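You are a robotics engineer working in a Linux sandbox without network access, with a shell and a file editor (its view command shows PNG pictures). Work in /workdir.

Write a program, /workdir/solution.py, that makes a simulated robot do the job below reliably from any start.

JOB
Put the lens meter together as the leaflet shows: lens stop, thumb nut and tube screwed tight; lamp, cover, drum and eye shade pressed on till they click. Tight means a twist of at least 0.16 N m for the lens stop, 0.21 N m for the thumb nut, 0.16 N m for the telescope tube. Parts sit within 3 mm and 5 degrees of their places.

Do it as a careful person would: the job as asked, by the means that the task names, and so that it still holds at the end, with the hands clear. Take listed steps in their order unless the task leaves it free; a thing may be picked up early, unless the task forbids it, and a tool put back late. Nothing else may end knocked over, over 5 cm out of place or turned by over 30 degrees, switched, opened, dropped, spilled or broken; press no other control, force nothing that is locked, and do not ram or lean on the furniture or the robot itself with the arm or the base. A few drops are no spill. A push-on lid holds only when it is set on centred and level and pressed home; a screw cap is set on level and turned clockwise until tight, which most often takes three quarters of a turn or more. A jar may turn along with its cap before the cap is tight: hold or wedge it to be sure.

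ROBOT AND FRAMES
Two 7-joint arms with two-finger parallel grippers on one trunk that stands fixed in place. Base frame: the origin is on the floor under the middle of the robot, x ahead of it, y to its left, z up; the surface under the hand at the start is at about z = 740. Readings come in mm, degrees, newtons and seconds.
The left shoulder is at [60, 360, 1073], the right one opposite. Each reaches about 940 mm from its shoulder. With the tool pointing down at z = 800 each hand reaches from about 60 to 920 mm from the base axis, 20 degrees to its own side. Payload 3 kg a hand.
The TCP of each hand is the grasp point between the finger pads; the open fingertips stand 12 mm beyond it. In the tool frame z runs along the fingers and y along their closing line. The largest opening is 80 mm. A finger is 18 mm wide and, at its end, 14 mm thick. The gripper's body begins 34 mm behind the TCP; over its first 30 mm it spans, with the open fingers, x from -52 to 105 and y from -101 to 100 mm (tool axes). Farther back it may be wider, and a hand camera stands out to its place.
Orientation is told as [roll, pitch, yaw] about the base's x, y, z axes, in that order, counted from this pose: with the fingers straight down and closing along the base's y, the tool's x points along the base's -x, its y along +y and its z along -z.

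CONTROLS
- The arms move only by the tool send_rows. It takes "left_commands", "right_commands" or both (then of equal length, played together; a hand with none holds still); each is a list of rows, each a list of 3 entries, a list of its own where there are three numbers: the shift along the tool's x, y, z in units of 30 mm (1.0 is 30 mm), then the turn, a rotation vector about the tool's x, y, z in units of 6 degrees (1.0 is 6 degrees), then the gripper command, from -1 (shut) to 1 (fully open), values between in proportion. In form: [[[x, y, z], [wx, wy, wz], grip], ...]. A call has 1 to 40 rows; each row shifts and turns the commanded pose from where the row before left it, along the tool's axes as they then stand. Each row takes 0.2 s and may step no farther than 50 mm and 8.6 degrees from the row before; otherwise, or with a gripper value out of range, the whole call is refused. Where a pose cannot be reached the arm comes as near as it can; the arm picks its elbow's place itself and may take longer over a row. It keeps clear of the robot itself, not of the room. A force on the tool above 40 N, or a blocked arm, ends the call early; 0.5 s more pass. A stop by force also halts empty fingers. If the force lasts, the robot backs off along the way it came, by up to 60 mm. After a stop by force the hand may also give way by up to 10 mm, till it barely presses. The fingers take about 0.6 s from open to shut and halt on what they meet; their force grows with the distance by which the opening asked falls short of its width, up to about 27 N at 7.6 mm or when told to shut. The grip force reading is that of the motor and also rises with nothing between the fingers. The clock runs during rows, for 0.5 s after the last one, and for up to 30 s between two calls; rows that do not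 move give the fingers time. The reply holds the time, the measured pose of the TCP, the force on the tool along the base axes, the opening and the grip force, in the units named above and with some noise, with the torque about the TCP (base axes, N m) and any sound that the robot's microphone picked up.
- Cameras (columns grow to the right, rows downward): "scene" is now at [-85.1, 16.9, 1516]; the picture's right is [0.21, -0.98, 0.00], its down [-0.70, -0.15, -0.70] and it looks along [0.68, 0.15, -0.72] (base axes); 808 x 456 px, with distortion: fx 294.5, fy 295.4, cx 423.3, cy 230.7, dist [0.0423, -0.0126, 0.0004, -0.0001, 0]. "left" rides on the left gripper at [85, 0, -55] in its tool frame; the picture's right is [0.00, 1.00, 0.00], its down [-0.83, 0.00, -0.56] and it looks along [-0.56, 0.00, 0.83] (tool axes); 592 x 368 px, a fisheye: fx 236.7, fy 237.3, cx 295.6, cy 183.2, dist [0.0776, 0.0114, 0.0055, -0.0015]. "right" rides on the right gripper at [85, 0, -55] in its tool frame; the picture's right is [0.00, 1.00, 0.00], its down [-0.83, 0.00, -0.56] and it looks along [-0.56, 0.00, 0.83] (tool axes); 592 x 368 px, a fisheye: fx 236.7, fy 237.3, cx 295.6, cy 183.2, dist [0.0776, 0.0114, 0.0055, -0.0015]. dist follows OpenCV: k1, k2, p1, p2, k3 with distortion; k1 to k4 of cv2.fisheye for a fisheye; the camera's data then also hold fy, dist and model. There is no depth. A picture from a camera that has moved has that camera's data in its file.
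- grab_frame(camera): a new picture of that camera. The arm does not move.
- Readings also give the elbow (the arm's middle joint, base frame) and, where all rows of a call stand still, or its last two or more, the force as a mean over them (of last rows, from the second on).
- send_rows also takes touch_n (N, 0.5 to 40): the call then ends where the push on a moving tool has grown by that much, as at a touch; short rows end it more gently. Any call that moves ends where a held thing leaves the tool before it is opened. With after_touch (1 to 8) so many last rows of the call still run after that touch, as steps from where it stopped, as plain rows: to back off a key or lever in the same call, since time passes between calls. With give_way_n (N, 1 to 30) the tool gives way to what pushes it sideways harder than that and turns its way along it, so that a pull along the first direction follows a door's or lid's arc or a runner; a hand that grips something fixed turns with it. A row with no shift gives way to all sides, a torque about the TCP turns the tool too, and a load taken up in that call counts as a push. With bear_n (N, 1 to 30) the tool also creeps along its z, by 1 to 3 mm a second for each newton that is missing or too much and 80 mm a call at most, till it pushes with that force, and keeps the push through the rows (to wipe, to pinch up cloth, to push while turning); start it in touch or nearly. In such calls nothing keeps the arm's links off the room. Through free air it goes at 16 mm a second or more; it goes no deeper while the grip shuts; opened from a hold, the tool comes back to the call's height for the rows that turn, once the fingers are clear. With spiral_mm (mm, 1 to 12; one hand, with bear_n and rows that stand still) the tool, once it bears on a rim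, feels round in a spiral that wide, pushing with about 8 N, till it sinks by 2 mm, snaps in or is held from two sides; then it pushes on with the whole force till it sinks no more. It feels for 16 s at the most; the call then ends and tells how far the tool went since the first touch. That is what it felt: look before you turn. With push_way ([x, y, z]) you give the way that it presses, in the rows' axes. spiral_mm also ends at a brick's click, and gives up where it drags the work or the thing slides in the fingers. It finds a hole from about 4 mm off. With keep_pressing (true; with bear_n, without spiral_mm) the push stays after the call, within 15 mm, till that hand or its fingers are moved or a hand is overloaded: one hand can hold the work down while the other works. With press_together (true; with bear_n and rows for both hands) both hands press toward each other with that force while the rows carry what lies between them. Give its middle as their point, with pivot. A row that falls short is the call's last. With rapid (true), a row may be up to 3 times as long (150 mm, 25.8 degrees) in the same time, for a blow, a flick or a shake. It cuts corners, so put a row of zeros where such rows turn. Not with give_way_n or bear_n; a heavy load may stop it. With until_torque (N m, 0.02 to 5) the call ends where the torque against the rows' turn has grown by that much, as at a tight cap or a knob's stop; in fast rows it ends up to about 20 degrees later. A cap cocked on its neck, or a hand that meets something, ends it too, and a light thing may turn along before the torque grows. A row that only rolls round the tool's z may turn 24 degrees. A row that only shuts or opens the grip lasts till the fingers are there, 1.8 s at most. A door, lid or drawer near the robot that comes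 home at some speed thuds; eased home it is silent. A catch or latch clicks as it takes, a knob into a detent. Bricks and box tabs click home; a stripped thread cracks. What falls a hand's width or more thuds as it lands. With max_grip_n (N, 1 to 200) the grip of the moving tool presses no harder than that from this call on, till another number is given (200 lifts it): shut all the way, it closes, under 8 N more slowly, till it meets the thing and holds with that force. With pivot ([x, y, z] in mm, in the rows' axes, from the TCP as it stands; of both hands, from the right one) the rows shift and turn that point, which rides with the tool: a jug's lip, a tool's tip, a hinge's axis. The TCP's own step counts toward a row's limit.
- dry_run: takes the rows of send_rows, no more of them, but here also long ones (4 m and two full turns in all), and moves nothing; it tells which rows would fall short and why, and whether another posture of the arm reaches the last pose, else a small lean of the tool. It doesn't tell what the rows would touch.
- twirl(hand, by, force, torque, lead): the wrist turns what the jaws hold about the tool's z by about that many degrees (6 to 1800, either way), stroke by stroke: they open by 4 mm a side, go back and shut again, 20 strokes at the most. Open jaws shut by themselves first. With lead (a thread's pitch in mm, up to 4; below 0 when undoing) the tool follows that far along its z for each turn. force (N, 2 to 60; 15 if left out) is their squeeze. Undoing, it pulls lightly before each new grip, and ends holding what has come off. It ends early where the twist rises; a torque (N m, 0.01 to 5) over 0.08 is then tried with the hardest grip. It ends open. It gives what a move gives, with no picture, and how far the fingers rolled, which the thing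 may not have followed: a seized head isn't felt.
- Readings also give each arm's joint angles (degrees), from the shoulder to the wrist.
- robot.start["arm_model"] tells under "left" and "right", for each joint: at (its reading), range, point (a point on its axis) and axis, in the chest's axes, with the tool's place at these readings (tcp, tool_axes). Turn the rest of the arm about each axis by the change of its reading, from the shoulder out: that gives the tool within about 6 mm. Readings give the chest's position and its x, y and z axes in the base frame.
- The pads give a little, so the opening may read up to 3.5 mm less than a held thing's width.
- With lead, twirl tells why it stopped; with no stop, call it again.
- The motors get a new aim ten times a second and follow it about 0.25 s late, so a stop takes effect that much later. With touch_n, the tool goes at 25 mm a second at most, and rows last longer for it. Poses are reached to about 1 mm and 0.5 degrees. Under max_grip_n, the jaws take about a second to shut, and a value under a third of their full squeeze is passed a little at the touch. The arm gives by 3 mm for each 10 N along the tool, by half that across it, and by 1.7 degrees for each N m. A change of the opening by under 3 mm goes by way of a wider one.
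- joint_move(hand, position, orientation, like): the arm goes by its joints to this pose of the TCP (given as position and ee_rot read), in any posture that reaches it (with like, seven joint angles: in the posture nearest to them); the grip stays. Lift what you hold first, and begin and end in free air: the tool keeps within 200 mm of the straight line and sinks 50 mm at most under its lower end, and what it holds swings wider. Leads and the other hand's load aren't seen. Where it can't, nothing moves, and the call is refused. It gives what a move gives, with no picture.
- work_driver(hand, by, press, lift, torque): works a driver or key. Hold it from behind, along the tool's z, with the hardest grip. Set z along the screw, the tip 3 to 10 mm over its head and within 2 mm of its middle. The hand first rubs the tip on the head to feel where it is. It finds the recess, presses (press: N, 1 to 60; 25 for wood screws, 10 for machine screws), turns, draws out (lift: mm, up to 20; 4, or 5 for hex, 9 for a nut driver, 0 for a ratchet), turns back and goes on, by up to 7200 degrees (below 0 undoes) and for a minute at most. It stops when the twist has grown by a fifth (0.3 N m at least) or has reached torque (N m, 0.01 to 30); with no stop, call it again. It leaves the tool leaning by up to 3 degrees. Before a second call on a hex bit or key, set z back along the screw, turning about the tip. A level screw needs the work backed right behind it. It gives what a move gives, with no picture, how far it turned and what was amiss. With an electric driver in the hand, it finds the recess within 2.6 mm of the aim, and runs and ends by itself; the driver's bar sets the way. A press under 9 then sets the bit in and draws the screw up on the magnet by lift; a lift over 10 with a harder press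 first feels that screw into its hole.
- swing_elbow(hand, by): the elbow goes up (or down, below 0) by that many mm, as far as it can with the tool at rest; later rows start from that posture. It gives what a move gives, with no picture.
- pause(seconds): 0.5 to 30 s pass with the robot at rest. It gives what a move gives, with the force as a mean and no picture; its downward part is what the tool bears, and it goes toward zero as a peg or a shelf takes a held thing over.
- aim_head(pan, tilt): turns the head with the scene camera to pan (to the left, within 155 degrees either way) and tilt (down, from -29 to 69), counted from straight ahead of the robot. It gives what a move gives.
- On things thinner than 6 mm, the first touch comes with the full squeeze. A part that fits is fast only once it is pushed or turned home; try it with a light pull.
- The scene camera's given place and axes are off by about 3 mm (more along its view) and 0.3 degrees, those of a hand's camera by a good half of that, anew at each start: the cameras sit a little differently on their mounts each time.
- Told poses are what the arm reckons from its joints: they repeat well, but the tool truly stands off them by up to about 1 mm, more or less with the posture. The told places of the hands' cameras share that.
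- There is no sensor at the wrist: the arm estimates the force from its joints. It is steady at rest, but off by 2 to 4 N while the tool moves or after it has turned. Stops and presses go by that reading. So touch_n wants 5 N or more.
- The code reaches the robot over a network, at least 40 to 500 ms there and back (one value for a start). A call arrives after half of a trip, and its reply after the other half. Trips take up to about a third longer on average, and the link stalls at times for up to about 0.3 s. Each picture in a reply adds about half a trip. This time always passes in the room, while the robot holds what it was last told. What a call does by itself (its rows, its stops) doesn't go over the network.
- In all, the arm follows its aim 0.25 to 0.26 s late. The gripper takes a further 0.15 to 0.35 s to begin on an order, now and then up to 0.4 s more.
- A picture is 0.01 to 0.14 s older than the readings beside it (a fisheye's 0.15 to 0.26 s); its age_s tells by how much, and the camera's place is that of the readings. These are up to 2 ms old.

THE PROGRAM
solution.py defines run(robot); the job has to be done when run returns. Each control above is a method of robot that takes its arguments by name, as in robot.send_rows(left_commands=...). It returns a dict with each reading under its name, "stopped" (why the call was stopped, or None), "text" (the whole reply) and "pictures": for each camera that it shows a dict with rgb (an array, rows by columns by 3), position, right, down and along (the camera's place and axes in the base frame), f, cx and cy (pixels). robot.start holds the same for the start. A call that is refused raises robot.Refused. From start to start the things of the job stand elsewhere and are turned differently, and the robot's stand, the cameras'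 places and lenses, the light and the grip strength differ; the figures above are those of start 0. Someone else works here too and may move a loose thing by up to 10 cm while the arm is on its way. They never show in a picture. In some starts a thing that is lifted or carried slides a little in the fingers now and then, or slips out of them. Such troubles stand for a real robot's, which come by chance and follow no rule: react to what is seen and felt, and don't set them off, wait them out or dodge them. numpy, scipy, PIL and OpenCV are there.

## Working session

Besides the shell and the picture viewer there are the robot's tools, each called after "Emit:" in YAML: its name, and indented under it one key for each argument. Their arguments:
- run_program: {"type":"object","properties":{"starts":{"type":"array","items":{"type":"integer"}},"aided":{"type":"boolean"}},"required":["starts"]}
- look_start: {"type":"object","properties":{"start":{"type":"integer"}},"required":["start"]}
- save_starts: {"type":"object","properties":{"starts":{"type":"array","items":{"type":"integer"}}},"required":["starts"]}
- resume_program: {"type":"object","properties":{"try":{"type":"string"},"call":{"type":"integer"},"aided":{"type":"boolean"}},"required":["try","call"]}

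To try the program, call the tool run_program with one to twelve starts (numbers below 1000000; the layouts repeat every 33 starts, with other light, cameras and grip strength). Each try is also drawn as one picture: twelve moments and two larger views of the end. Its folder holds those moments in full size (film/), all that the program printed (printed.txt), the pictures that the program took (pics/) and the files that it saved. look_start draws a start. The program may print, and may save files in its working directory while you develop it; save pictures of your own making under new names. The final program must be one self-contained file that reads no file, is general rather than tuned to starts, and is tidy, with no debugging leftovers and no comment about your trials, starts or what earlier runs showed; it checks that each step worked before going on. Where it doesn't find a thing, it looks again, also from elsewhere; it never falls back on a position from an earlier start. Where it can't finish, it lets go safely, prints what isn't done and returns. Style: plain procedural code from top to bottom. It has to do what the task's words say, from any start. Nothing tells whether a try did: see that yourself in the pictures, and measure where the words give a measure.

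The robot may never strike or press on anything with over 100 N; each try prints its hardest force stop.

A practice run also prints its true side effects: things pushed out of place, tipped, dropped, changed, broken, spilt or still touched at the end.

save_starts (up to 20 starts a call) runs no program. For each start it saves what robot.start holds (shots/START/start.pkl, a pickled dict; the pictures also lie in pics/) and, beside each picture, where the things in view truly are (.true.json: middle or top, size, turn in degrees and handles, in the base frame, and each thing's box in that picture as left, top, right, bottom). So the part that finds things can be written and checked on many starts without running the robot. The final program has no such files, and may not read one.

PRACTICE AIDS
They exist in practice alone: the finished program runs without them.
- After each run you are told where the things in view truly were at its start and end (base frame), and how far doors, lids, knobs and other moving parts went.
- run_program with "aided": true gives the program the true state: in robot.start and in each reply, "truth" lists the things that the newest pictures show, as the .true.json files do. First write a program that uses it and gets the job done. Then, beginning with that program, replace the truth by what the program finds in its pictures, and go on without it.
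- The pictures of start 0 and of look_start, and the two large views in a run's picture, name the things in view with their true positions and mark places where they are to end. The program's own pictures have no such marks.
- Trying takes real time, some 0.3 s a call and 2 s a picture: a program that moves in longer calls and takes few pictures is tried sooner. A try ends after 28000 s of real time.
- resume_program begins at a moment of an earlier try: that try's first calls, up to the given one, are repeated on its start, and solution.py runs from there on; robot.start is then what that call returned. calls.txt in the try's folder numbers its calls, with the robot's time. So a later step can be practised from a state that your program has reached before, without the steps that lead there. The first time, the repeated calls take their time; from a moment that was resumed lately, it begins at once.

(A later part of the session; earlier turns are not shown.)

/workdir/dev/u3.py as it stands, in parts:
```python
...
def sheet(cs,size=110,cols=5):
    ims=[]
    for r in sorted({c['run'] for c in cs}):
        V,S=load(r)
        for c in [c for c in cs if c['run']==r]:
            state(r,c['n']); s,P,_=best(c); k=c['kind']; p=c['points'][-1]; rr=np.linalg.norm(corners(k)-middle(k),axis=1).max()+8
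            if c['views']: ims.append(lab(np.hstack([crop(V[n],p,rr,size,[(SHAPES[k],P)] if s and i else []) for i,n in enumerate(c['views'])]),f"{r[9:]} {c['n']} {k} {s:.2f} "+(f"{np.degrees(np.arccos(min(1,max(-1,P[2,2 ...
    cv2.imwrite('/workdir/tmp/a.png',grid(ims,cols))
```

Emit:
run_program:
  starts: [119,121,122,123,125,126,127,130,131,105,108,111]

```text
start 119: the program ran to its end; ended at 1297 s after 677 calls; force stops 0; side effects: none; picture: runs/025_start119/film.png
truly, at the start (base frame, mm): meter base middle [664.0, 40.0, 823.0], turned -90.0 degrees; battery middle [704.0, 259.0, 764.0], turned 108.0 degrees; battery middle [498.0, 36.0, 764.0], turned -72.0 degrees; axis wheel middle [802.0, 263.0, 746.0], turned -134.0 degrees; marker pad middle [712.0, 342.0, 747.0], turned -43.0 degrees; lens table middle [616.0, 209.0, 749.0], turned -90.0 degrees; marker arm middle [742.0, -214.0, 750.0], turned -3.0 degrees; marker pin middle [544.0, 371.0, 753.0], turned 119.0 degrees; marker pin middle [667.0, -114.0, 753.0], turned -176.0 degrees; marker pin middle [539.0, 116.0, 753.0], turned 55.0 degrees; telescope bridge middle [563.0, -132.0, 753.0], turned 67.0 degrees; eyepiece middle [630.0, -271.0, 756.0], turned -160.0 degrees; battery cover middle [689.0, 198.0, 751.0], turned 168.0 degrees; target lamp middle [467.0, 325.0, 752.0], turned -60.0 degrees; lens stop middle [598.0, 391.0, 762.0], turned -120.0 degrees; power drum middle [589.0, 327.0, 750.0], turned 103.0 degrees
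truly, at the end (base frame, mm): meter base middle [665.0, 40.0, 823.0], turned -91.0 degrees; axis wheel middle [658.0, 41.0, 786.0], turned -145.0 degrees; marker pad middle [623.0, -17.0, 787.0], turned -91.0 degrees; lens table middle [695.0, 40.0, 837.0], turned -90.0 degrees; marker arm middle [636.0, -17.0, 821.0], turned -91.0 degrees; marker pin middle [623.0, -17.0, 824.0], turned 78.0 degrees; marker pin middle [641.0, -17.0, 824.0], turned 123.0 degrees; marker pin middle [604.0, -17.0, 823.0], turned 84.0 degrees; telescope bridge middle [698.0, 39.0, 878.0], turned -91.0 degrees; eyepiece middle [657.0, 40.0, 913.0], turned -140.0 degrees; battery cover middle [596.0, 84.0, 792.0], turned -91.0 degrees; lens stop middle [658.0, 40.0, 815.0], turned 105.0 degrees; power drum middle [654.0, 94.0, 790.0], turned 12.0 degrees; thumb nut middle [736.0, 39.0, 898.0], turned -79.0 degrees; telescope tube middle [657.0, 40.0, 889.0], turned -162.0 degrees; eye shade middle [657.0, 40.0, 931.0], turned -45.0 degrees
Setback: the hand met something on its way to the arm.
All done.

start 121: the program ran to its end; ended at 1438 s after 699 calls; force stops 0; side effects: none; picture: runs/025_start121/film.png
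truly, at the start (base frame, mm): meter base middle [527.0, -356.0, 823.0], turned 96.0 degrees; battery middle [540.0, -96.0, 764.0], turned -84.0 degrees; battery middle [644.0, -232.0, 764.0], turned -153.0 degrees; axis wheel middle [517.0, -486.0, 746.0], turned -88.0 degrees; marker pad middle [756.0, -26.0, 747.0], turned -18.0 degrees; lens table middle [691.0, -114.0, 749.0], turned 146.0 degrees; marker arm middle [689.0, -346.0, 750.0], turned -177.0 degrees; marker pin middle [582.0, -103.0, 753.0], turned 85.0 degrees; marker pin middle [636.0, -177.0, 753.0], turned -113.0 degrees; marker pin middle [469.0, -29.0, 753.0], turned -47.0 degrees; telescope bridge middle [585.0, -574.0, 753.0], turned -95.0 degrees; eyepiece middle [683.0, -693.0, 756.0], turned 45.0 degrees; battery cover middle [452.0, -564.0, 751.0], turned 121.0 degrees; target lamp middle [571.0, -238.0, 752.0], turned -58.0 degrees; lens stop middle [528.0, -46.0, 762.0], turned 20.0 degrees; power drum middle [754.0, -246.0, 750.0], turned 155.0 degrees
truly, at the end (base frame, mm): meter base middle [527.0, -356.0, 823.0], turned 95.0 degrees; axis wheel middle [533.0, -356.0, 786.0], turned -32.0 degrees; marker pad middle [563.0, -295.0, 787.0], turned 95.0 degrees; lens table middle [497.0, -359.0, 837.0], turned 96.0 degrees; marker arm middle [549.0, -296.0, 821.0], turned 95.0 degrees; marker pin middle [563.0, -295.0, 824.0], turned 52.0 degrees; marker pin middle [544.0, -297.0, 824.0], turned -137.0 degrees; marker pin middle [582.0, -293.0, 823.0], turned -138.0 degrees; telescope bridge middle [493.0, -360.0, 878.0], turned 96.0 degrees; eyepiece middle [533.0, -356.0, 913.0], turned 81.0 degrees; battery cover middle [599.0, -392.0, 792.0], turned -85.0 degrees; lens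 stop middle [534.0, -356.0, 815.0], turned 36.0 degrees; power drum middle [543.0, -409.0, 790.0], turned 40.0 degrees; thumb nut middle [456.0, -363.0, 898.0], turned -88.0 degrees; telescope tube middle [534.0, -355.0, 889.0], turned 145.0 degrees; eye shade middle [533.0, -356.0, 931.0], turned 75.0 degrees
Setback: the hand met something on its way to the arm.
Setback: the shade slipped.
All done.

start 122: the program ran to its end; ended at 1205 s after 690 calls; force stops 0; side effects: none; picture: runs/025_start122/film.png
truly, at the start (base frame, mm): meter base middle [604.0, 34.0, 823.0], turned -92.0 degrees; battery middle [612.0, 217.0, 764.0], turned -171.0 degrees; battery middle [675.0, 322.0, 764.0], turned -165.0 degrees; axis wheel middle [551.0, 279.0, 746.0], turned 2.0 degrees; marker pad middle [736.0, 191.0, 747.0], turned 93.0 degrees; lens table middle [576.0, 351.0, 749.0], turned -175.0 degrees; marker arm middle [646.0, -230.0, 750.0], turned 90.0 degrees; marker pin middle [635.0, 182.0, 753.0], turned -130.0 degrees; marker pin middle [670.0, 239.0, 753.0], turned -103.0 degrees; marker pin middle [549.0, -90.0, 753.0], turned -178.0 degrees; telescope bridge middle [500.0, -182.0, 753.0], turned -67.0 degrees; eyepiece middle [505.0, -84.0, 756.0], turned 76.0 degrees; battery cover middle [561.0, 162.0, 751.0], turned -87.0 degrees; target lamp middle [439.0, 320.0, 752.0], turned 147.0 degrees; lens stop middle [450.0, 104.0, 762.0], turned -62.0 degrees; power drum middle [822.0, 132.0, 750.0], turned -77.0 degrees
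truly, at the end (base frame, mm): meter base middle [604.0, 34.0, 823.0], turned -93.0 degrees; axis wheel middle [598.0, 34.0, 786.0], turned -12.0 degrees; marker pad middle [559.0, -21.0, 787.0], turned 87.0 degrees; lens table middle [634.0, 33.0, 837.0], turned 87.0 degrees; marker arm middle [573.0, -23.0, 821.0], turned -93.0 degrees; marker pin middle [559.0, -21.0, 824.0], turned -55.0 degrees; marker pin middle [579.0, -22.0, 824.0], turned -99.0 degrees; marker pin middle [541.0, -21.0, 823.0], turned 144.0 degrees; telescope bridge middle [637.0, 32.0, 878.0], turned -93.0 degrees; eyepiece middle [597.0, 34.0, 913.0], turned 93.0 degrees; battery cover middle [537.0, 80.0, 792.0], turned -92.0 degrees; lens stop middle [597.0, 35.0, 815.0], turned -44.0 degrees; power drum middle [595.0, 89.0, 790.0], turned -50.0 degrees; thumb nut middle [675.0, 31.0, 898.0], turned 116.0 degrees; telescope tube middle [597.0, 34.0, 889.0], turned 7.0 degrees; eye shade middle [597.0, 34.0, 931.0], turned -102.0 degrees
Setback: the pin slipped.
Setback: the nut is not where it was.
All done.

start 123: the program ran to its end; ended at 1117 s after 624 calls; force stops 0; side effects: none; picture: runs/025_start123/film.png
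truly, at the start (base frame, mm): meter base middle [664.0, -60.0, 823.0], turned -90.0 degrees; battery middle [474.0, -46.0, 764.0], turned 99.0 degrees; battery middle [708.0, 231.0, 764.0], turned 44.0 degrees; axis wheel middle [591.0, 132.0, 746.0], turned -13.0 degrees; marker pad middle [851.0, 108.0, 747.0], turned 74.0 degrees; lens table middle [905.0, 184.0, 749.0], turned -4.0 degrees; marker arm middle [504.0, -183.0, 750.0], turned 159.0 degrees; marker pin middle [759.0, 223.0, 753.0], turned 133.0 degrees; marker pin middle [780.0, 19.0, 753.0], turned -63.0 degrees; marker pin middle [572.0, 67.0, 753.0], turned 44.0 degrees; telescope bridge middle [652.0, -226.0, 753.0], turned -61.0 degrees; eyepiece middle [604.0, -324.0, 756.0], turned -88.0 degrees; battery cover middle [674.0, 163.0, 751.0], turned 61.0 degrees; target lamp middle [536.0, -71.0, 752.0], turned 105.0 degrees; lens stop middle [737.0, 66.0, 762.0], turned 167.0 degrees; power drum middle [518.0, -23.0, 750.0], turned -14.0 degrees
truly, at the end (base frame, mm): meter base middle [664.0, -60.0, 823.0], turned -90.0 degrees; axis wheel middle [658.0, -60.0, 786.0], turned -14.0 degrees; marker pad middle [621.0, -118.0, 787.0], turned 90.0 degrees; lens table middle [694.0, -60.0, 837.0], turned -90.0 degrees; marker arm middle [636.0, -118.0, 821.0], turned -90.0 degrees; marker pin middle [640.0, -117.0, 824.0], turned 162.0 degrees; marker pin middle [603.0, -117.0, 823.0], turned 98.0 degrees; marker pin middle [622.0, -117.0, 824.0], turned 74.0 degrees; telescope bridge middle [698.0, -60.0, 878.0], turned -90.0 degrees; eyepiece middle [657.0, -60.0, 913.0], turned -58.0 degrees; battery cover middle [595.0, -17.0, 792.0], turned 90.0 degrees; lens stop middle [657.0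, -60.0, 815.0], turned -143.0 degrees; power drum middle [653.0, -6.0, 790.0], turned -44.0 degrees; thumb nut middle [735.0, -60.0, 898.0], turned -29.0 degrees; telescope tube middle [657.0, -60.0, 889.0], turned -136.0 degrees; eye shade middle [657.0, -60.0, 931.0], turned 146.0 degrees
All done.

start 125: the program ran to its end; ended at 1159 s after 612 calls; force stops 0; side effects: none; picture: runs/025_start125/film.png
truly, at the start (base frame, mm): meter base middle [646.0, -64.0, 823.0], turned -89.0 degrees; battery middle [717.0, 249.0, 764.0], turned 33.0 degrees; battery middle [761.0, 259.0, 764.0], turned -40.0 degrees; axis wheel middle [618.0, 174.0, 746.0], turned 119.0 degrees; marker pad middle [494.0, 35.0, 747.0], turned -56.0 degrees; lens table middle [466.0, 212.0, 749.0], turned 87.0 degrees; marker arm middle [734.0, -277.0, 750.0], turned 40.0 degrees; marker pin middle [567.0, 58.0, 753.0], turned -50.0 degrees; marker pin middle [677.0, 191.0, 753.0], turned 93.0 degrees; telescope bridge middle [609.0, -252.0, 753.0], turned 36.0 degrees; eyepiece middle [489.0, -174.0, 756.0], turned -21.0 degrees; battery cover middle [611.0, 308.0, 751.0], turned 19.0 degrees; target lamp middle [585.0, 93.0, 752.0], turned 74.0 degrees; lens stop middle [853.0, 99.0, 762.0], turned 176.0 degrees; power drum middle [751.0, -191.0, 750.0], turned 6.0 degrees; thumb nut middle [507.0, -344.0, 747.0], turned -14.0 degrees
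truly, at the end (base frame, mm): meter base middle [645.0, -63.0, 823.0], turned -89.0 degrees; axis wheel middle [638.0, -64.0, 786.0], turned -100.0 degrees; marker pad middle [604.0, -122.0, 787.0], turned -90.0 degrees; lens table middle [676.0, -62.0, 837.0], turned -89.0 degrees; marker arm middle [618.0, -122.0, 821.0], turned -89.0 degrees; marker pin middle [604.0, -122.0, 824.0], turned -124.0 degrees; marker pin middle [585.0, -121.0, 823.0], turned -138.0 degrees; marker pin middle [623.0, -121.0, 824.0], turned 114.0 degrees; telescope bridge middle [679.0, -63.0, 878.0], turned -89.0 degrees; eyepiece middle [638.0, -64.0, 913.0], turned -10.0 degrees; battery cover middle [576.0, -21.0, 792.0], turned 90.0 degrees; lens stop middle [638.0, -63.0, 815.0], turned -173.0 degrees; power drum middle [634.0, -9.0, 790.0], turned 137.0 degrees; thumb nut middle [716.0, -62.0, 898.0], turned -23.0 degrees; telescope tube middle [639.0, -63.0, 889.0], turned -7.0 degrees; eye shade middle [638.0, -64.0, 931.0], turned -102.0 degrees
All done.

start 126: the program ran to its end; ended at 1133 s after 642 calls; force stops 0; side effects: none; picture: runs/025_start126/film.png
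truly, at the start (base frame, mm): meter base middle [614.0, -160.0, 823.0], turned -90.0 degrees; battery middle [613.0, -53.0, 764.0], turned 110.0 degrees; battery middle [571.0, 57.0, 764.0], turned -85.0 degrees; axis wheel middle [633.0, 20.0, 746.0], turned -115.0 degrees; marker pad middle [549.0, 2.0, 747.0], turned -147.0 degrees; lens table middle [562.0, 177.0, 749.0], turned 142.0 degrees; marker arm middle [556.0, -304.0, 750.0], turned -158.0 degrees; marker pin middle [452.0, -100.0, 753.0], turned -116.0 degrees; marker pin middle [730.0, -57.0, 753.0], turned -150.0 degrees; marker pin middle [706.0, 17.0, 753.0], turned -126.0 degrees; telescope bridge middle [479.0, -404.0, 753.0], turned 90.0 degrees; eyepiece middle [664.0, -352.0, 756.0], turned 100.0 degrees; battery cover middle [763.0, 111.0, 751.0], turned 51.0 degrees; target lamp middle [532.0, 100.0, 752.0], turned -18.0 degrees; lens stop middle [445.0, -232.0, 762.0], turned -50.0 degrees; power drum middle [787.0, -52.0, 750.0], turned 118.0 degrees
truly, at the end (base frame, mm): meter base middle [614.0, -160.0, 823.0], turned -90.0 degrees; axis wheel middle [607.0, -160.0, 786.0], turned -95.0 degrees; marker pad middle [572.0, -218.0, 787.0], turned -90.0 degrees; lens table middle [644.0, -160.0, 837.0], turned -90.0 degrees; marker arm middle [586.0, -217.0, 821.0], turned -90.0 degrees; marker pin middle [571.0, -218.0, 824.0], turned -146.0 degrees; marker pin middle [553.0, -217.0, 823.0], turned -60.0 degrees; marker pin middle [590.0, -217.0, 824.0], turned -140.0 degrees; telescope bridge middle [647.0, -160.0, 878.0], turned -91.0 degrees; eyepiece middle [607.0, -159.0, 913.0], turned 120.0 degrees; battery cover middle [545.0, -117.0, 792.0], turned 90.0 degrees; lens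 stop middle [607.0, -160.0, 815.0], turned -31.0 degrees; power drum middle [603.0, -106.0, 790.0], turned 138.0 degrees; thumb nut middle [685.0, -160.0, 898.0], turned 28.0 degrees; telescope tube middle [607.0, -159.0, 889.0], turned 58.0 degrees; eye shade middle [607.0, -159.0, 931.0], turned -124.0 degrees
Setback: the table did not go home.
All done.

start 127: the program ran to its end; ended at 1081 s after 569 calls; force stops 1, the hardest at 40 N; side effects: none; picture: runs/025_start127/film.png
truly, at the start (base frame, mm): meter base middle [628.0, -11.0, 823.0], turned -98.0 degrees; battery middle [505.0, 370.0, 764.0], turned 159.0 degrees; battery middle [469.0, 14.0, 764.0], turned -86.0 degrees; axis wheel middle [655.0, 166.0, 746.0], turned 149.0 degrees; marker pad middle [717.0, 284.0, 747.0], turned -104.0 degrees; lens table middle [714.0, 346.0, 749.0], turned 167.0 degrees; marker arm middle [489.0, -336.0, 750.0], turned 62.0 degrees; marker pin middle [609.0, 248.0, 753.0], turned -95.0 degrees; marker pin middle [651.0, 229.0, 753.0], turned 21.0 degrees; marker pin middle [540.0, 197.0, 753.0], turned 111.0 degrees; telescope bridge middle [625.0, -162.0, 753.0], turned -87.0 degrees; eyepiece middle [449.0, -178.0, 756.0], turned -11.0 degrees; battery cover middle [439.0, 63.0, 751.0], turned 11.0 degrees; target lamp middle [466.0, 374.0, 752.0], turned -18.0 degrees; lens stop middle [597.0, 352.0, 762.0], turned 176.0 degrees; power drum middle [799.0, 261.0, 750.0], turned 72.0 degrees
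truly, at the end (base frame, mm): meter base middle [628.0, -11.0, 823.0], turned -98.0 degrees; axis wheel middle [620.0, -10.0, 786.0], turned 170.0 degrees; marker pad middle [578.0, -62.0, 787.0], turned -99.0 degrees; lens table middle [658.0, -16.0, 837.0], turned -98.0 degrees; marker arm middle [592.0, -64.0, 821.0], turned -98.0 degrees; marker pin middle [559.0, -59.0, 823.0], turned -113.0 degrees; marker pin middle [578.0, -61.0, 824.0], turned 22.0 degrees; marker pin middle [597.0, -64.0, 824.0], turned -18.0 degrees; telescope bridge middle [661.0, -15.0, 878.0], turned -99.0 degrees; eyepiece middle [621.0, -9.0, 913.0], turned -9.0 degrees; battery cover middle [566.0, 42.0, 792.0], turned 81.0 degrees; lens stop middle [621.0, -10.0, 815.0], turned 138.0 degrees; power drum middle [625.0, 44.0, 790.0], turned 13.0 degrees; thumb nut middle [698.0, -21.0, 898.0], turned 34.0 degrees; telescope tube middle [621.0, -9.0, 889.0], turned -91.0 degrees; eye shade middle [621.0, -9.0, 931.0], turned -1.0 degrees
All done.

start 130: the program ran to its end; ended at 1378 s after 732 calls; force stops 0; side effects: none; picture: runs/025_start130/film.png
truly, at the start (base frame, mm): meter base middle [608.0, -67.0, 823.0], turned -92.0 degrees; battery middle [799.0, 24.0, 764.0], turned 5.0 degrees; battery middle [551.0, 107.0, 764.0], turned -31.0 degrees; axis wheel middle [496.0, 292.0, 746.0], turned -95.0 degrees; marker pad middle [798.0, 86.0, 747.0], turned -83.0 degrees; lens table middle [682.0, 188.0, 749.0], turned 14.0 degrees; marker arm middle [579.0, -391.0, 750.0], turned -85.0 degrees; marker pin middle [656.0, 233.0, 753.0], turned -18.0 degrees; marker pin middle [556.0, -219.0, 753.0], turned 142.0 degrees; marker pin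 middle [486.0, -237.0, 753.0], turned 25.0 degrees; telescope bridge middle [528.0, -300.0, 753.0], turned -90.0 degrees; eyepiece middle [447.0, -413.0, 756.0], turned -2.0 degrees; battery cover middle [451.0, -65.0, 751.0], turned -69.0 degrees; target lamp middle [480.0, 0.0, 752.0], turned -67.0 degrees; lens stop middle [620.0, 58.0, 762.0], turned -152.0 degrees; power drum middle [577.0, 204.0, 750.0], turned -49.0 degrees
truly, at the end (base frame, mm): meter base middle [609.0, -67.0, 823.0], turned -93.0 degrees; axis wheel middle [603.0, -66.0, 786.0], turned 172.0 degrees; marker pad middle [565.0, -122.0, 787.0], turned 87.0 degrees; lens table middle [639.0, -69.0, 837.0], turned -93.0 degrees; marker arm middle [578.0, -123.0, 821.0], turned -93.0 degrees; marker pin middle [545.0, -121.0, 823.0], turned -37.0 degrees; marker pin middle [564.0, -121.0, 824.0], turned 73.0 degrees; marker pin middle [583.0, -123.0, 824.0], turned 13.0 degrees; telescope bridge middle [642.0, -69.0, 878.0], turned -94.0 degrees; eyepiece middle [602.0, -66.0, 913.0], turned 34.0 degrees; battery cover middle [543.0, -20.0, 792.0], turned -93.0 degrees; lens stop middle [602.0, -66.0, 815.0], turned -105.0 degrees; power drum middle [601.0, -12.0, 790.0], turned -99.0 degrees; thumb nut middle [680.0, -71.0, 898.0], turned 21.0 degrees; telescope tube middle [602.0, -66.0, 889.0], turned -109.0 degrees; eye shade middle [602.0, -66.0, 931.0], turned 144.0 degrees
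Setback: the drum slipped.
Setback: the drum slipped.
All done.

start 131: the program ran to its end; ended at 1048 s after 607 calls; force stops 0; side effects: none; picture: runs/025_start131/film.png
truly, at the start (base frame, mm): meter base middle [614.0, 12.0, 823.0], turned -90.0 degrees; battery middle [524.0, 222.0, 764.0], turned 175.0 degrees; battery middle [627.0, 143.0, 764.0], turned -97.0 degrees; axis wheel middle [546.0, 158.0, 746.0], turned 20.0 degrees; marker pad middle [710.0, 183.0, 747.0], turned 169.0 degrees; lens table middle [800.0, 286.0, 749.0], turned -93.0 degrees; marker arm middle [498.0, -308.0, 750.0], turned 61.0 degrees; marker pin middle [722.0, 121.0, 753.0], turned 112.0 degrees; marker pin middle [414.0, -61.0, 753.0], turned -32.0 degrees; marker pin middle [482.0, 13.0, 753.0], turned 26.0 degrees; telescope bridge middle [548.0, -187.0, 753.0], turned -80.0 degrees; eyepiece middle [574.0, -102.0, 756.0], turned -146.0 degrees; battery cover middle [472.0, -90.0, 751.0], turned -158.0 degrees; target lamp middle [475.0, 105.0, 752.0], turned 111.0 degrees; lens stop middle [540.0, 336.0, 762.0], turned 19.0 degrees; power drum middle [549.0, 268.0, 750.0], turned -115.0 degrees
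truly, at the end (base frame, mm): meter base middle [615.0, 12.0, 823.0], turned -91.0 degrees; axis wheel middle [609.0, 12.0, 786.0], turned 17.0 degrees; marker pad middle [573.0, -44.0, 787.0], turned -91.0 degrees; lens table middle [646.0, 12.0, 837.0], turned 89.0 degrees; marker arm middle [586.0, -45.0, 821.0], turned -91.0 degrees; marker pin middle [554.0, -44.0, 823.0], turned -86.0 degrees; marker pin middle [592.0, -45.0, 824.0], turned -75.0 degrees; marker pin middle [573.0, -44.0, 824.0], turned 15.0 degrees; telescope bridge middle [649.0, 12.0, 878.0], turned -91.0 degrees; eyepiece middle [608.0, 12.0, 913.0], turned 172.0 degrees; battery cover middle [547.0, 57.0, 792.0], turned -91.0 degrees; lens stop middle [608.0, 13.0, 815.0], turned -12.0 degrees; power drum middle [605.0, 67.0, 790.0], turned 144.0 degrees; thumb nut middle [686.0, 11.0, 898.0], turned 0.0 degrees; telescope tube middle [608.0, 12.0, 889.0], turned -166.0 degrees; eye shade middle [608.0, 12.0, 931.0], turned 54.0 degrees
All done.

start 105: the program ran to its end; ended at 1182 s after 655 calls; force stops 0; side effects: none; picture: runs/025_start105/film.png
truly, at the start (base frame, mm): meter base middle [616.0, -343.0, 823.0], turned 91.0 degrees; battery middle [602.0, -79.0, 764.0], turned 174.0 degrees; battery middle [698.0, -224.0, 764.0], turned 174.0 degrees; axis wheel middle [760.0, -187.0, 746.0], turned -173.0 degrees; marker pad middle [778.0, -12.0, 747.0], turned 69.0 degrees; lens table middle [535.0, -85.0, 749.0], turned 66.0 degrees; marker arm middle [464.0, -418.0, 750.0], turned -146.0 degrees; marker pin middle [521.0, -231.0, 753.0], turned 140.0 degrees; marker pin middle [487.0, -308.0, 753.0], turned 13.0 degrees; marker pin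 middle [618.0, -133.0, 753.0], turned -121.0 degrees; telescope bridge middle [607.0, -587.0, 753.0], turned 177.0 degrees; eyepiece middle [613.0, -697.0, 756.0], turned 140.0 degrees; battery cover middle [569.0, -208.0, 751.0], turned -113.0 degrees; target lamp middle [709.0, -49.0, 752.0], turned -89.0 degrees; lens stop middle [607.0, -21.0, 762.0], turned -79.0 degrees; power drum middle [635.0, -189.0, 750.0], turned -111.0 degrees
truly, at the end (base frame, mm): meter base middle [615.0, -343.0, 823.0], turned 91.0 degrees; battery middle [685.0, -397.0, 772.0], turned 155.0 degrees; battery middle [685.0, -374.0, 772.0], turned -115.0 degrees; axis wheel middle [621.0, -343.0, 786.0], turned 48.0 degrees; marker pad middle [657.0, -285.0, 787.0], turned -89.0 degrees; lens table middle [585.0, -343.0, 837.0], turned -89.0 degrees; marker arm middle [642.0, -285.0, 821.0], turned 91.0 degrees; marker pin middle [656.0, -285.0, 824.0], turned 160.0 degrees; marker pin middle [675.0, -284.0, 823.0], turned -157.0 degrees; marker pin middle [638.0, -285.0, 824.0], turned -151.0 degrees; telescope bridge middle [582.0, -343.0, 878.0], turned 91.0 degrees; eyepiece middle [622.0, -343.0, 913.0], turned 170.0 degrees; battery cover middle [685.0, -385.0, 792.0], turned -90.0 degrees; target lamp middle [622.0, -343.0, 805.0], turned 53.0 degrees; lens stop middle [622.0, -343.0, 815.0], turned -87.0 degrees; power drum middle [627.0, -397.0, 790.0], turned 140.0 degrees
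All done.

start 108: the program ran to its end; ended at 1323 s after 713 calls; force stops 0; side effects: none; picture: runs/025_start108/film.png
truly, at the start (base frame, mm): meter base middle [788.0, -17.0, 823.0], turned -87.0 degrees; battery middle [930.0, 258.0, 764.0], turned -127.0 degrees; battery middle [662.0, 278.0, 764.0], turned -35.0 degrees; axis wheel middle [779.0, 246.0, 746.0], turned 82.0 degrees; marker pad middle [816.0, 126.0, 747.0], turned -84.0 degrees; lens table middle [628.0, 338.0, 749.0], turned 2.0 degrees; marker arm middle [592.0, 30.0, 750.0], turned 151.0 degrees; marker pin middle [705.0, 87.0, 753.0], turned 123.0 degrees; marker pin middle [689.0, 191.0, 753.0], turned 100.0 degrees; telescope bridge middle [711.0, -225.0, 753.0], turned 96.0 degrees; eyepiece middle [598.0, -306.0, 756.0], turned 167.0 degrees; battery cover middle [634.0, -108.0, 751.0], turned 162.0 degrees; target lamp middle [648.0, 53.0, 752.0], turned 79.0 degrees; lens stop middle [738.0, 165.0, 762.0], turned 127.0 degrees; power drum middle [885.0, 118.0, 750.0], turned -100.0 degrees; thumb nut middle [747.0, -336.0, 747.0], turned -87.0 degrees
truly, at the end (base frame, mm): meter base middle [788.0, -18.0, 823.0], turned -88.0 degrees; axis wheel middle [782.0, -18.0, 786.0], turned -166.0 degrees; marker pad middle [748.0, -77.0, 787.0], turned -88.0 degrees; lens table middle [819.0, -17.0, 837.0], turned -88.0 degrees; marker arm middle [763.0, -77.0, 821.0], turned -88.0 degrees; marker pin middle [729.0, -78.0, 823.0], turned 62.0 degrees; marker pin middle [767.0, -77.0, 824.0], turned 45.0 degrees; marker pin middle [749.0, -78.0, 824.0], turned 122.0 degrees; telescope bridge middle [821.0, -16.0, 878.0], turned -88.0 degrees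; eyepiece middle [781.0, -18.0, 913.0], turned 179.0 degrees; battery cover middle [718.0, 23.0, 792.0], turned -88.0 degrees; lens stop middle [781.0, -18.0, 815.0], turned 129.0 degrees; power drum middle [776.0, 36.0, 790.0], turned -108.0 degrees; thumb nut middle [859.0, -15.0, 898.0], turned 89.0 degrees; telescope tube middle [781.0, -18.0, 889.0], turned 93.0 degrees; eye shade middle [781.0, -18.0, 931.0], turned 159.0 degrees
All done.

start 111: the program ran to its end; ended at 1403 s after 718 calls; force stops 0; side effects: none; picture: runs/025_start111/film.png
truly, at the start (base frame, mm): meter base middle [684.0, 32.0, 823.0], turned -96.0 degrees; battery middle [543.0, 159.0, 764.0], turned -159.0 degrees; battery middle [678.0, 352.0, 764.0], turned 30.0 degrees; axis wheel middle [611.0, 271.0, 746.0], turned -79.0 degrees; marker pad middle [690.0, 272.0, 747.0], turned -114.0 degrees; lens table middle [828.0, 356.0, 749.0], turned 180.0 degrees; marker arm middle [520.0, 20.0, 750.0], turned 17.0 degrees; marker pin middle [788.0, 214.0, 753.0], turned 154.0 degrees; marker pin middle [469.0, 262.0, 753.0], turned -61.0 degrees; marker pin middle [469.0, 50.0, 753.0], turned -109.0 degrees; telescope bridge middle [553.0, -133.0, 753.0], turned 89.0 degrees; eyepiece middle [658.0, -282.0, 756.0], turned -105.0 degrees; battery cover middle [746.0, 168.0, 751.0], turned -78.0 degrees; target lamp middle [865.0, 228.0, 752.0], turned 40.0 degrees; lens stop middle [628.0, 387.0, 762.0], turned 176.0 degrees; power drum middle [622.0, 154.0, 750.0], turned -17.0 degrees
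truly, at the end (base frame, mm): meter base middle [684.0, 32.0, 823.0], turned -96.0 degrees; axis wheel middle [678.0, 32.0, 786.0], turned 35.0 degrees; marker pad middle [637.0, -22.0, 787.0], turned -96.0 degrees; lens table middle [715.0, 28.0, 837.0], turned 84.0 degrees; marker arm middle [650.0, -23.0, 821.0], turned -96.0 degrees; marker pin middle [617.0, -20.0, 823.0], turned 158.0 degrees; marker pin middle [637.0, -21.0, 824.0], turned -67.0 degrees; marker pin middle [655.0, -24.0, 824.0], turned -165.0 degrees; telescope bridge middle [718.0, 28.0, 878.0], turned -96.0 degrees; eyepiece middle [678.0, 32.0, 913.0], turned -82.0 degrees; battery cover middle [620.0, 82.0, 792.0], turned 84.0 degrees; lens stop middle [677.0, 33.0, 815.0], turned 150.0 degrees; power drum middle [679.0, 87.0, 790.0], turned -3.0 degrees; thumb nut middle [755.0, 24.0, 898.0], turned 104.0 degrees; telescope tube middle [677.0, 33.0, 889.0], turned 12.0 degrees; eye shade middle [678.0, 32.0, 931.0], turned 31.0 degrees
Setback: the cover is not where it was.
All done.
```

```bash
cd /workdir; ls runs/025_start119 runs/025_start119/pics | head -24; ls runs/025_start119/pics | wc -l; sed -n 20,26p runs/025_start119/calls.txt | cut -c1-400; grep -n -i "limit\|force on" runs/025_start127/calls.txt | cut -c1-300 | head -5; for d in runs/025_*; do echo $d snap $(grep -c snap $d/calls.txt) pop $(grep -c pop $d/calls.txt); done
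```

```text
runs/025_start119:
calls.txt
film
film.png
pics
printed.txt
solution.py

runs/025_start119/pics:
000_left.json
000_left.png
000_right.json
000_right.png
000_scene.json
000_scene.png
006_left.json
006_left.png
010_left.json
010_left.png
013_left.json
013_left.png
020_right.json
020_right.png
023_right.json
194
20 55.5 s dry_run
21 61.0 s send_rows
22 61.2 s grab_frame
23 63.6 s send_rows
24 63.9 s grab_frame
25 65.3 s send_rows
26 66.7 s send_rows
runs/025_start105 snap 0 pop 0
runs/025_start108 snap 0 pop 0
runs/025_start111 snap 0 pop 0
runs/025_start119 snap 0 pop 0
runs/025_start121 snap 0 pop 0
runs/025_start122 snap 0 pop 0
runs/025_start123 snap 0 pop 0
runs/025_start125 snap 0 pop 0
runs/025_start126 snap 0 pop 0
runs/025_start127 snap 0 pop 0
runs/025_start130 snap 0 pop 0
runs/025_start131 snap 0 pop 0
```

```bash
cd /workdir && cat > dev/last.py <<'EOF'
"""last.py PREFIX -> tmp/a.png: last hand picture of each run"""
import sys,glob,cv2,numpy as np
ims=[]
for d in sorted(glob.glob(f'/workdir/runs/{sys.argv[1]}_*')):
    f=sorted(glob.glob(d+'/pics/*.png'),key=lambda f:int(f.split('/')[-1].split('_')[0]))[-1]
    im=cv2.imread(f)[::-1,::-1][40:368,130:462].copy(); im=cv2.resize(im,None,fx=1.3,fy=1.3,interpolation=cv2.INTER_CUBIC)
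    cv2.putText(im,d.split('/')[-1]+' '+f.split('/')[-1],(4,16),0,0.5,(0,255,255),1); ims.append(im)
while len(ims)%4: ims.append(0*ims[0])
cv2.imwrite('/workdir/tmp/a.png',np.vstack([np.hstack(ims[i:i+4]) for i in range(0,len(ims),4)]))
EOF
python dev/last.py 025
```

```text
(no output)
```

View /workdir/tmp/a.png

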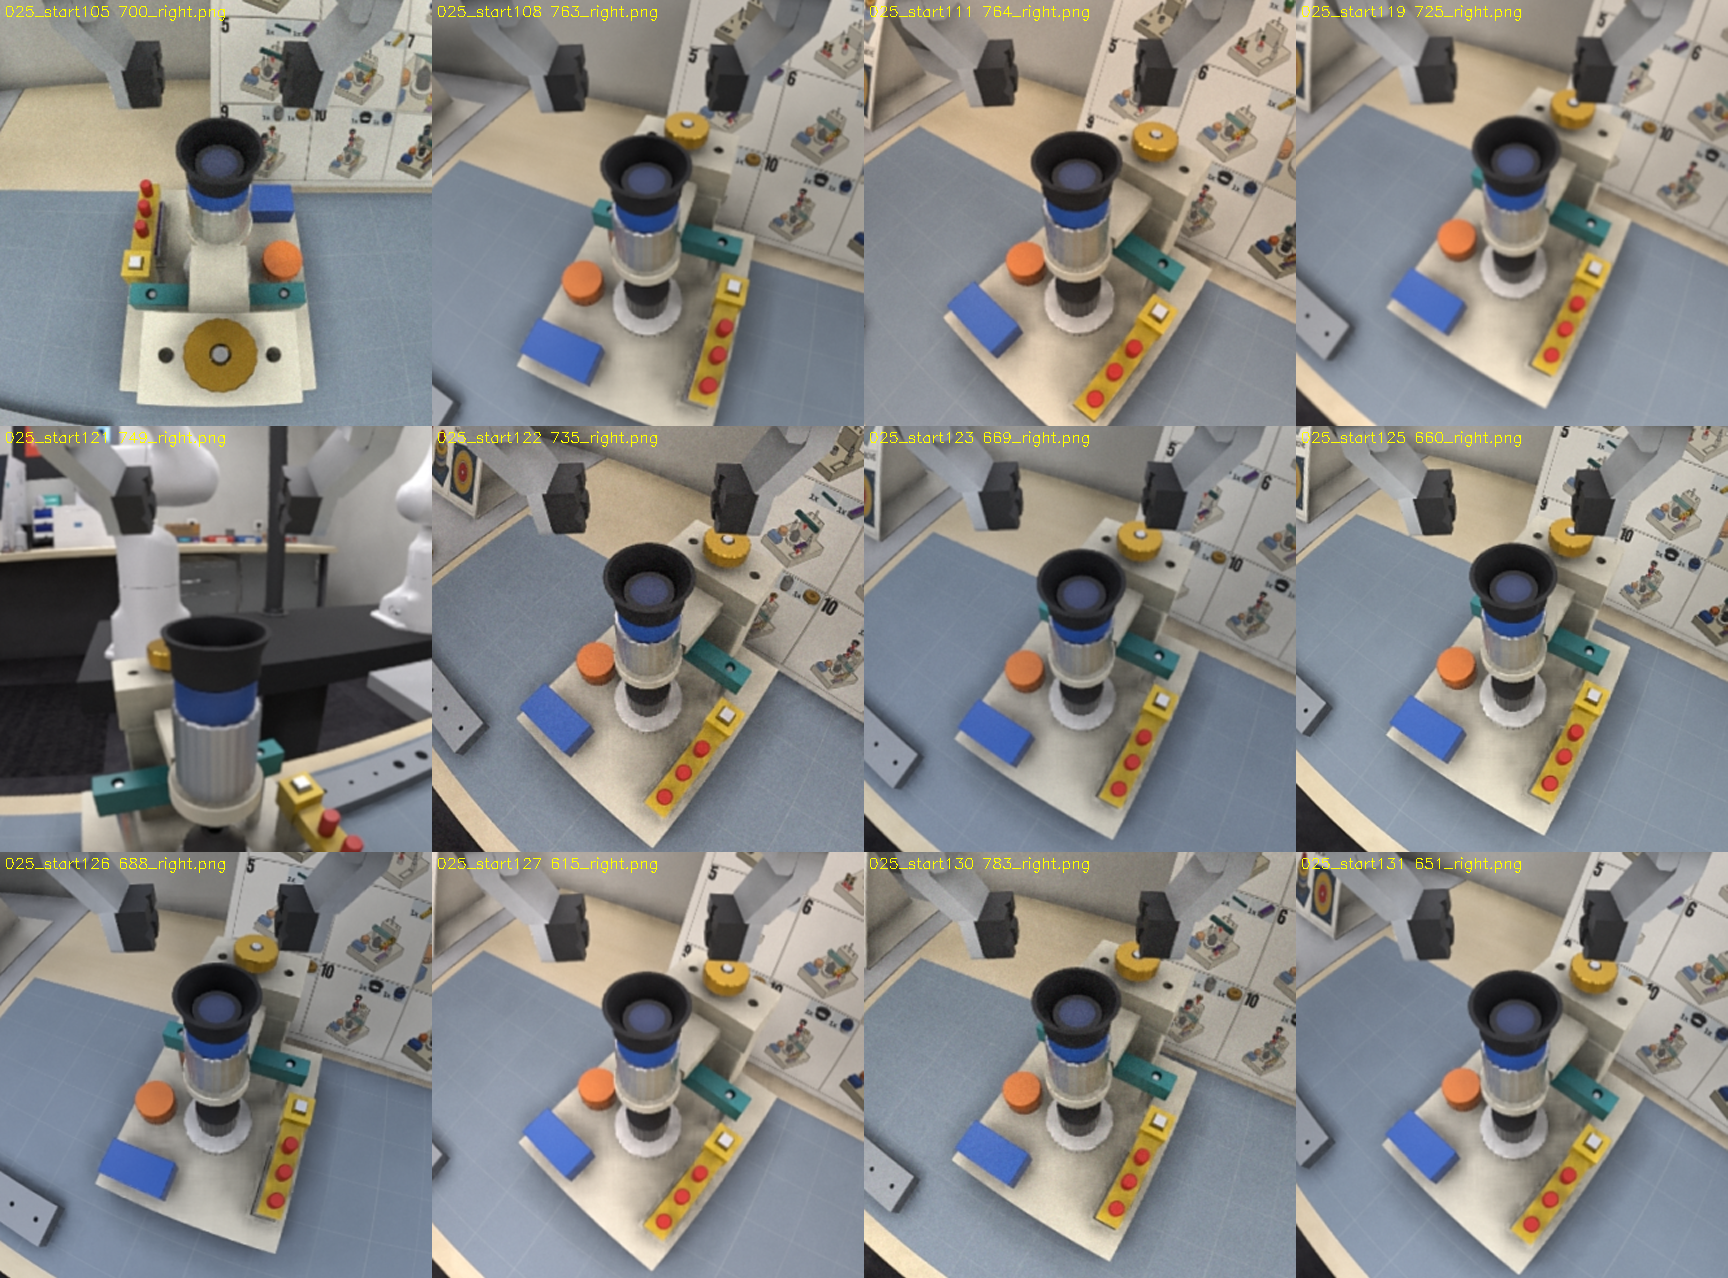

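```bash
cd /workdir && cat > dev/pics.py <<'EOF'
"""pics.py RUN a b [scale cols] -> tmp/a.png: hand pictures (index a..b) of a final-build run"""
import sys,glob,cv2,numpy as np
fs=sorted(glob.glob(f'/workdir/runs/{sys.argv[1]}/pics/*.png'),key=lambda f:int(f.split('/')[-1].split('_')[0]))
a,b=int(sys.argv[2]),int(sys.argv[3]); z=float(sys.argv[4]) if len(sys.argv)>4 else 0.5; c=int(sys.argv[5]) if len(sys.argv)>5 else 6
ims=[]
for i in range(a,min(b,len(fs))):
    im=cv2.resize(cv2.imread(fs[i])[::-1,::-1].copy(),None,fx=z,fy=z,interpolation=cv2.INTER_AREA if z<1 else cv2.INTER_CUBIC)
    cv2.putText(im,f'{i} '+fs[i].split('/')[-1][:-4],(4,16),0,0.5,(0,255,255),1); ims.append(im)
while len(ims)%c: ims.append(0*ims[0])
cv2.imwrite(sys.argv[6] if len(sys.argv)>6 else '/workdir/tmp/a.png',np.vstack([np.hstack(ims[i:i+c]) for i in range(0,len(ims),c)]))
EOF
python dev/pics.py 025_start119 43 61 0.45 6; python dev/pics.py 025_start121 43 61 0.45 6 tmp/b.png
```

```text
(no output)
```

View /workdir/tmp/a.png

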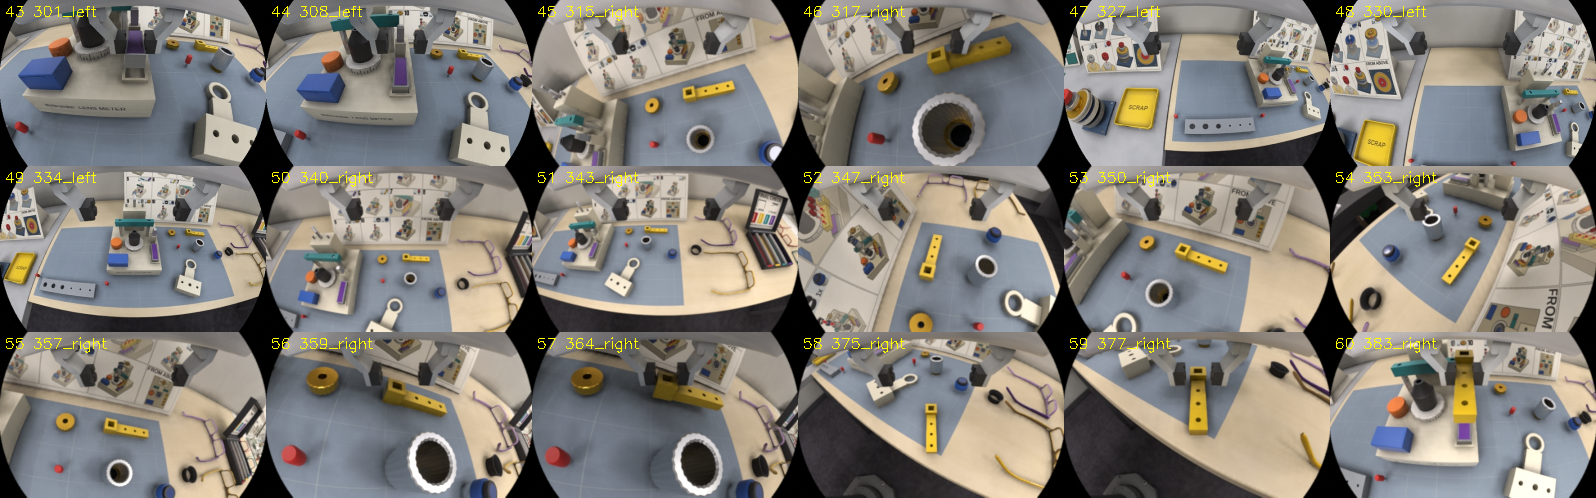

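View /workdir/tmp/b.png

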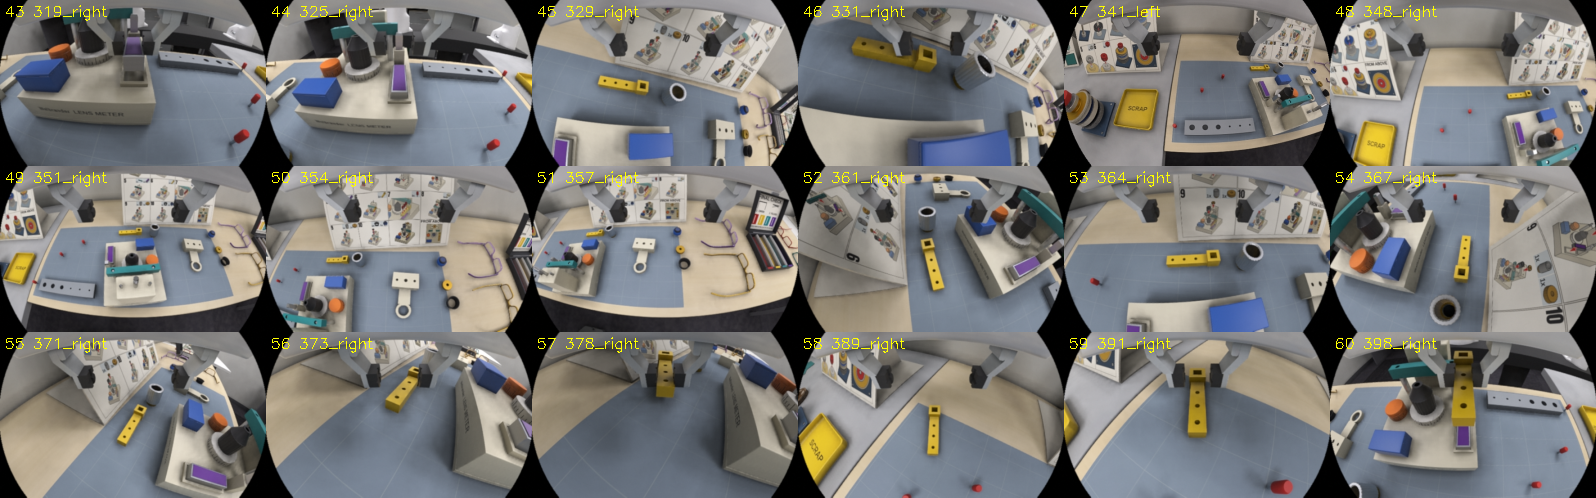

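```bash
cd /workdir/dev && cat t14.py | cut -c1-220; grep -n "def world" -A14 env.py | cut -c1-200
```

```text
"""t14.py S.. : plan all steps from the real survey of that layout"""
from env import *
def pitch(T): return np.degrees(np.arctan2(-T[2,0],-T[2,2]))
def real_world(s):
    for d in sorted(glob.glob('/workdir/runs/0*_start*'),reverse=True):
        if int(d.split('start')[-1])%33!=s or not glob.glob(d+'/ck_*') or int(d.split('/')[-1][:3])<16: continue
        n=min(int(f.split('_')[-1][:-4]) for f in glob.glob(d+'/ck_*')); N=pickle.load(open(f'{d}/ck_{n}.pkl','rb'))[0]
        if N['fitted']: continue
        NOW.clear(); NOW.update(N,creases={},traces=[],placed=None,failed={h:[] for h in HANDS}); NOW['loose']=[p for p in NOW['loose'] if on_bench(p['pose'][:3,3])]; return d
    world(s)
def brief(kind,p): return kind+':NONE' if p is None else f"{kind[:3]}:{p['hand'][0]}{pitch(p['from']@p['onset']):.0f}>{pitch(p['to']@p['grip']):.0f}"+('' if p['seats'] else 'VIA')+('' if np.allclose(p['grip'],p['onset'])
if __name__=='__main__':
  for s in map(int,sys.argv[1:]):
    real_world(s); t=time.time(); o=[]; miss=wanted()
    for kind,seat,entry in STEPS:
        c=[p for p in NOW['loose'] if p['kind']==kind] or [dict(kind=kind,pose=shift(*free_spots(kind,relief(),[0],1)[0]))]
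        p=plan(c[0],seat)
        if p is None or p['costs'][0]>9: o.append(brief(kind,p))
        NOW['loose']=[q for q in NOW['loose'] if q is not c[0]]; NOW['fitted'].append((kind,seat))
    print(s,' '.join(o),round(time.time()-t),'s',miss or '',flush=True)
40:def world(s):
41-    "room from start pictures + truth"
42-    d,vs=init(s); NOW['mat']=pickle.load(open('/workdir/tmp/rooms.pkl','rb'))[s][0]
43-    NOW['reading']=d; NOW['chest']=shift(*d['chest position']); NOW['arms']={h:dict(d['arm_model'][h],tool=inverse(NOW['chest'])@tool(h)) for h in HANDS}
44-    tr=truths(s); NOW['base']=[T for k,T in tr if k=='base'][0]; NOW['loose']=[dict(kind=k,pose=T) for k,T in tr if k!='base']; NOW['fitted']=[]; NOW['hand']='left'
45-class Views(dict):
46-    def __getitem__(self,n):
47-        v=dict.__getitem__(self,n); return dict(v,rgb=np.float32(cv2.imdecode(v['rgb'],1)))
48-def load(run):
49-    d=glob.glob(f'/workdir/runs/{run}')[0]; V=Views(); f=open(d+'/views.bin','rb')
50-    try:
51-        while 1: v=pickle.load(f); V[v['n']]=v
52-    except EOFError: pass
53-    _,S,N=pickle.load(open(d+'/views.pkl','rb')); NOW.clear(); NOW.update(N,creases={}); return V,S
54-def state(run,n):
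```

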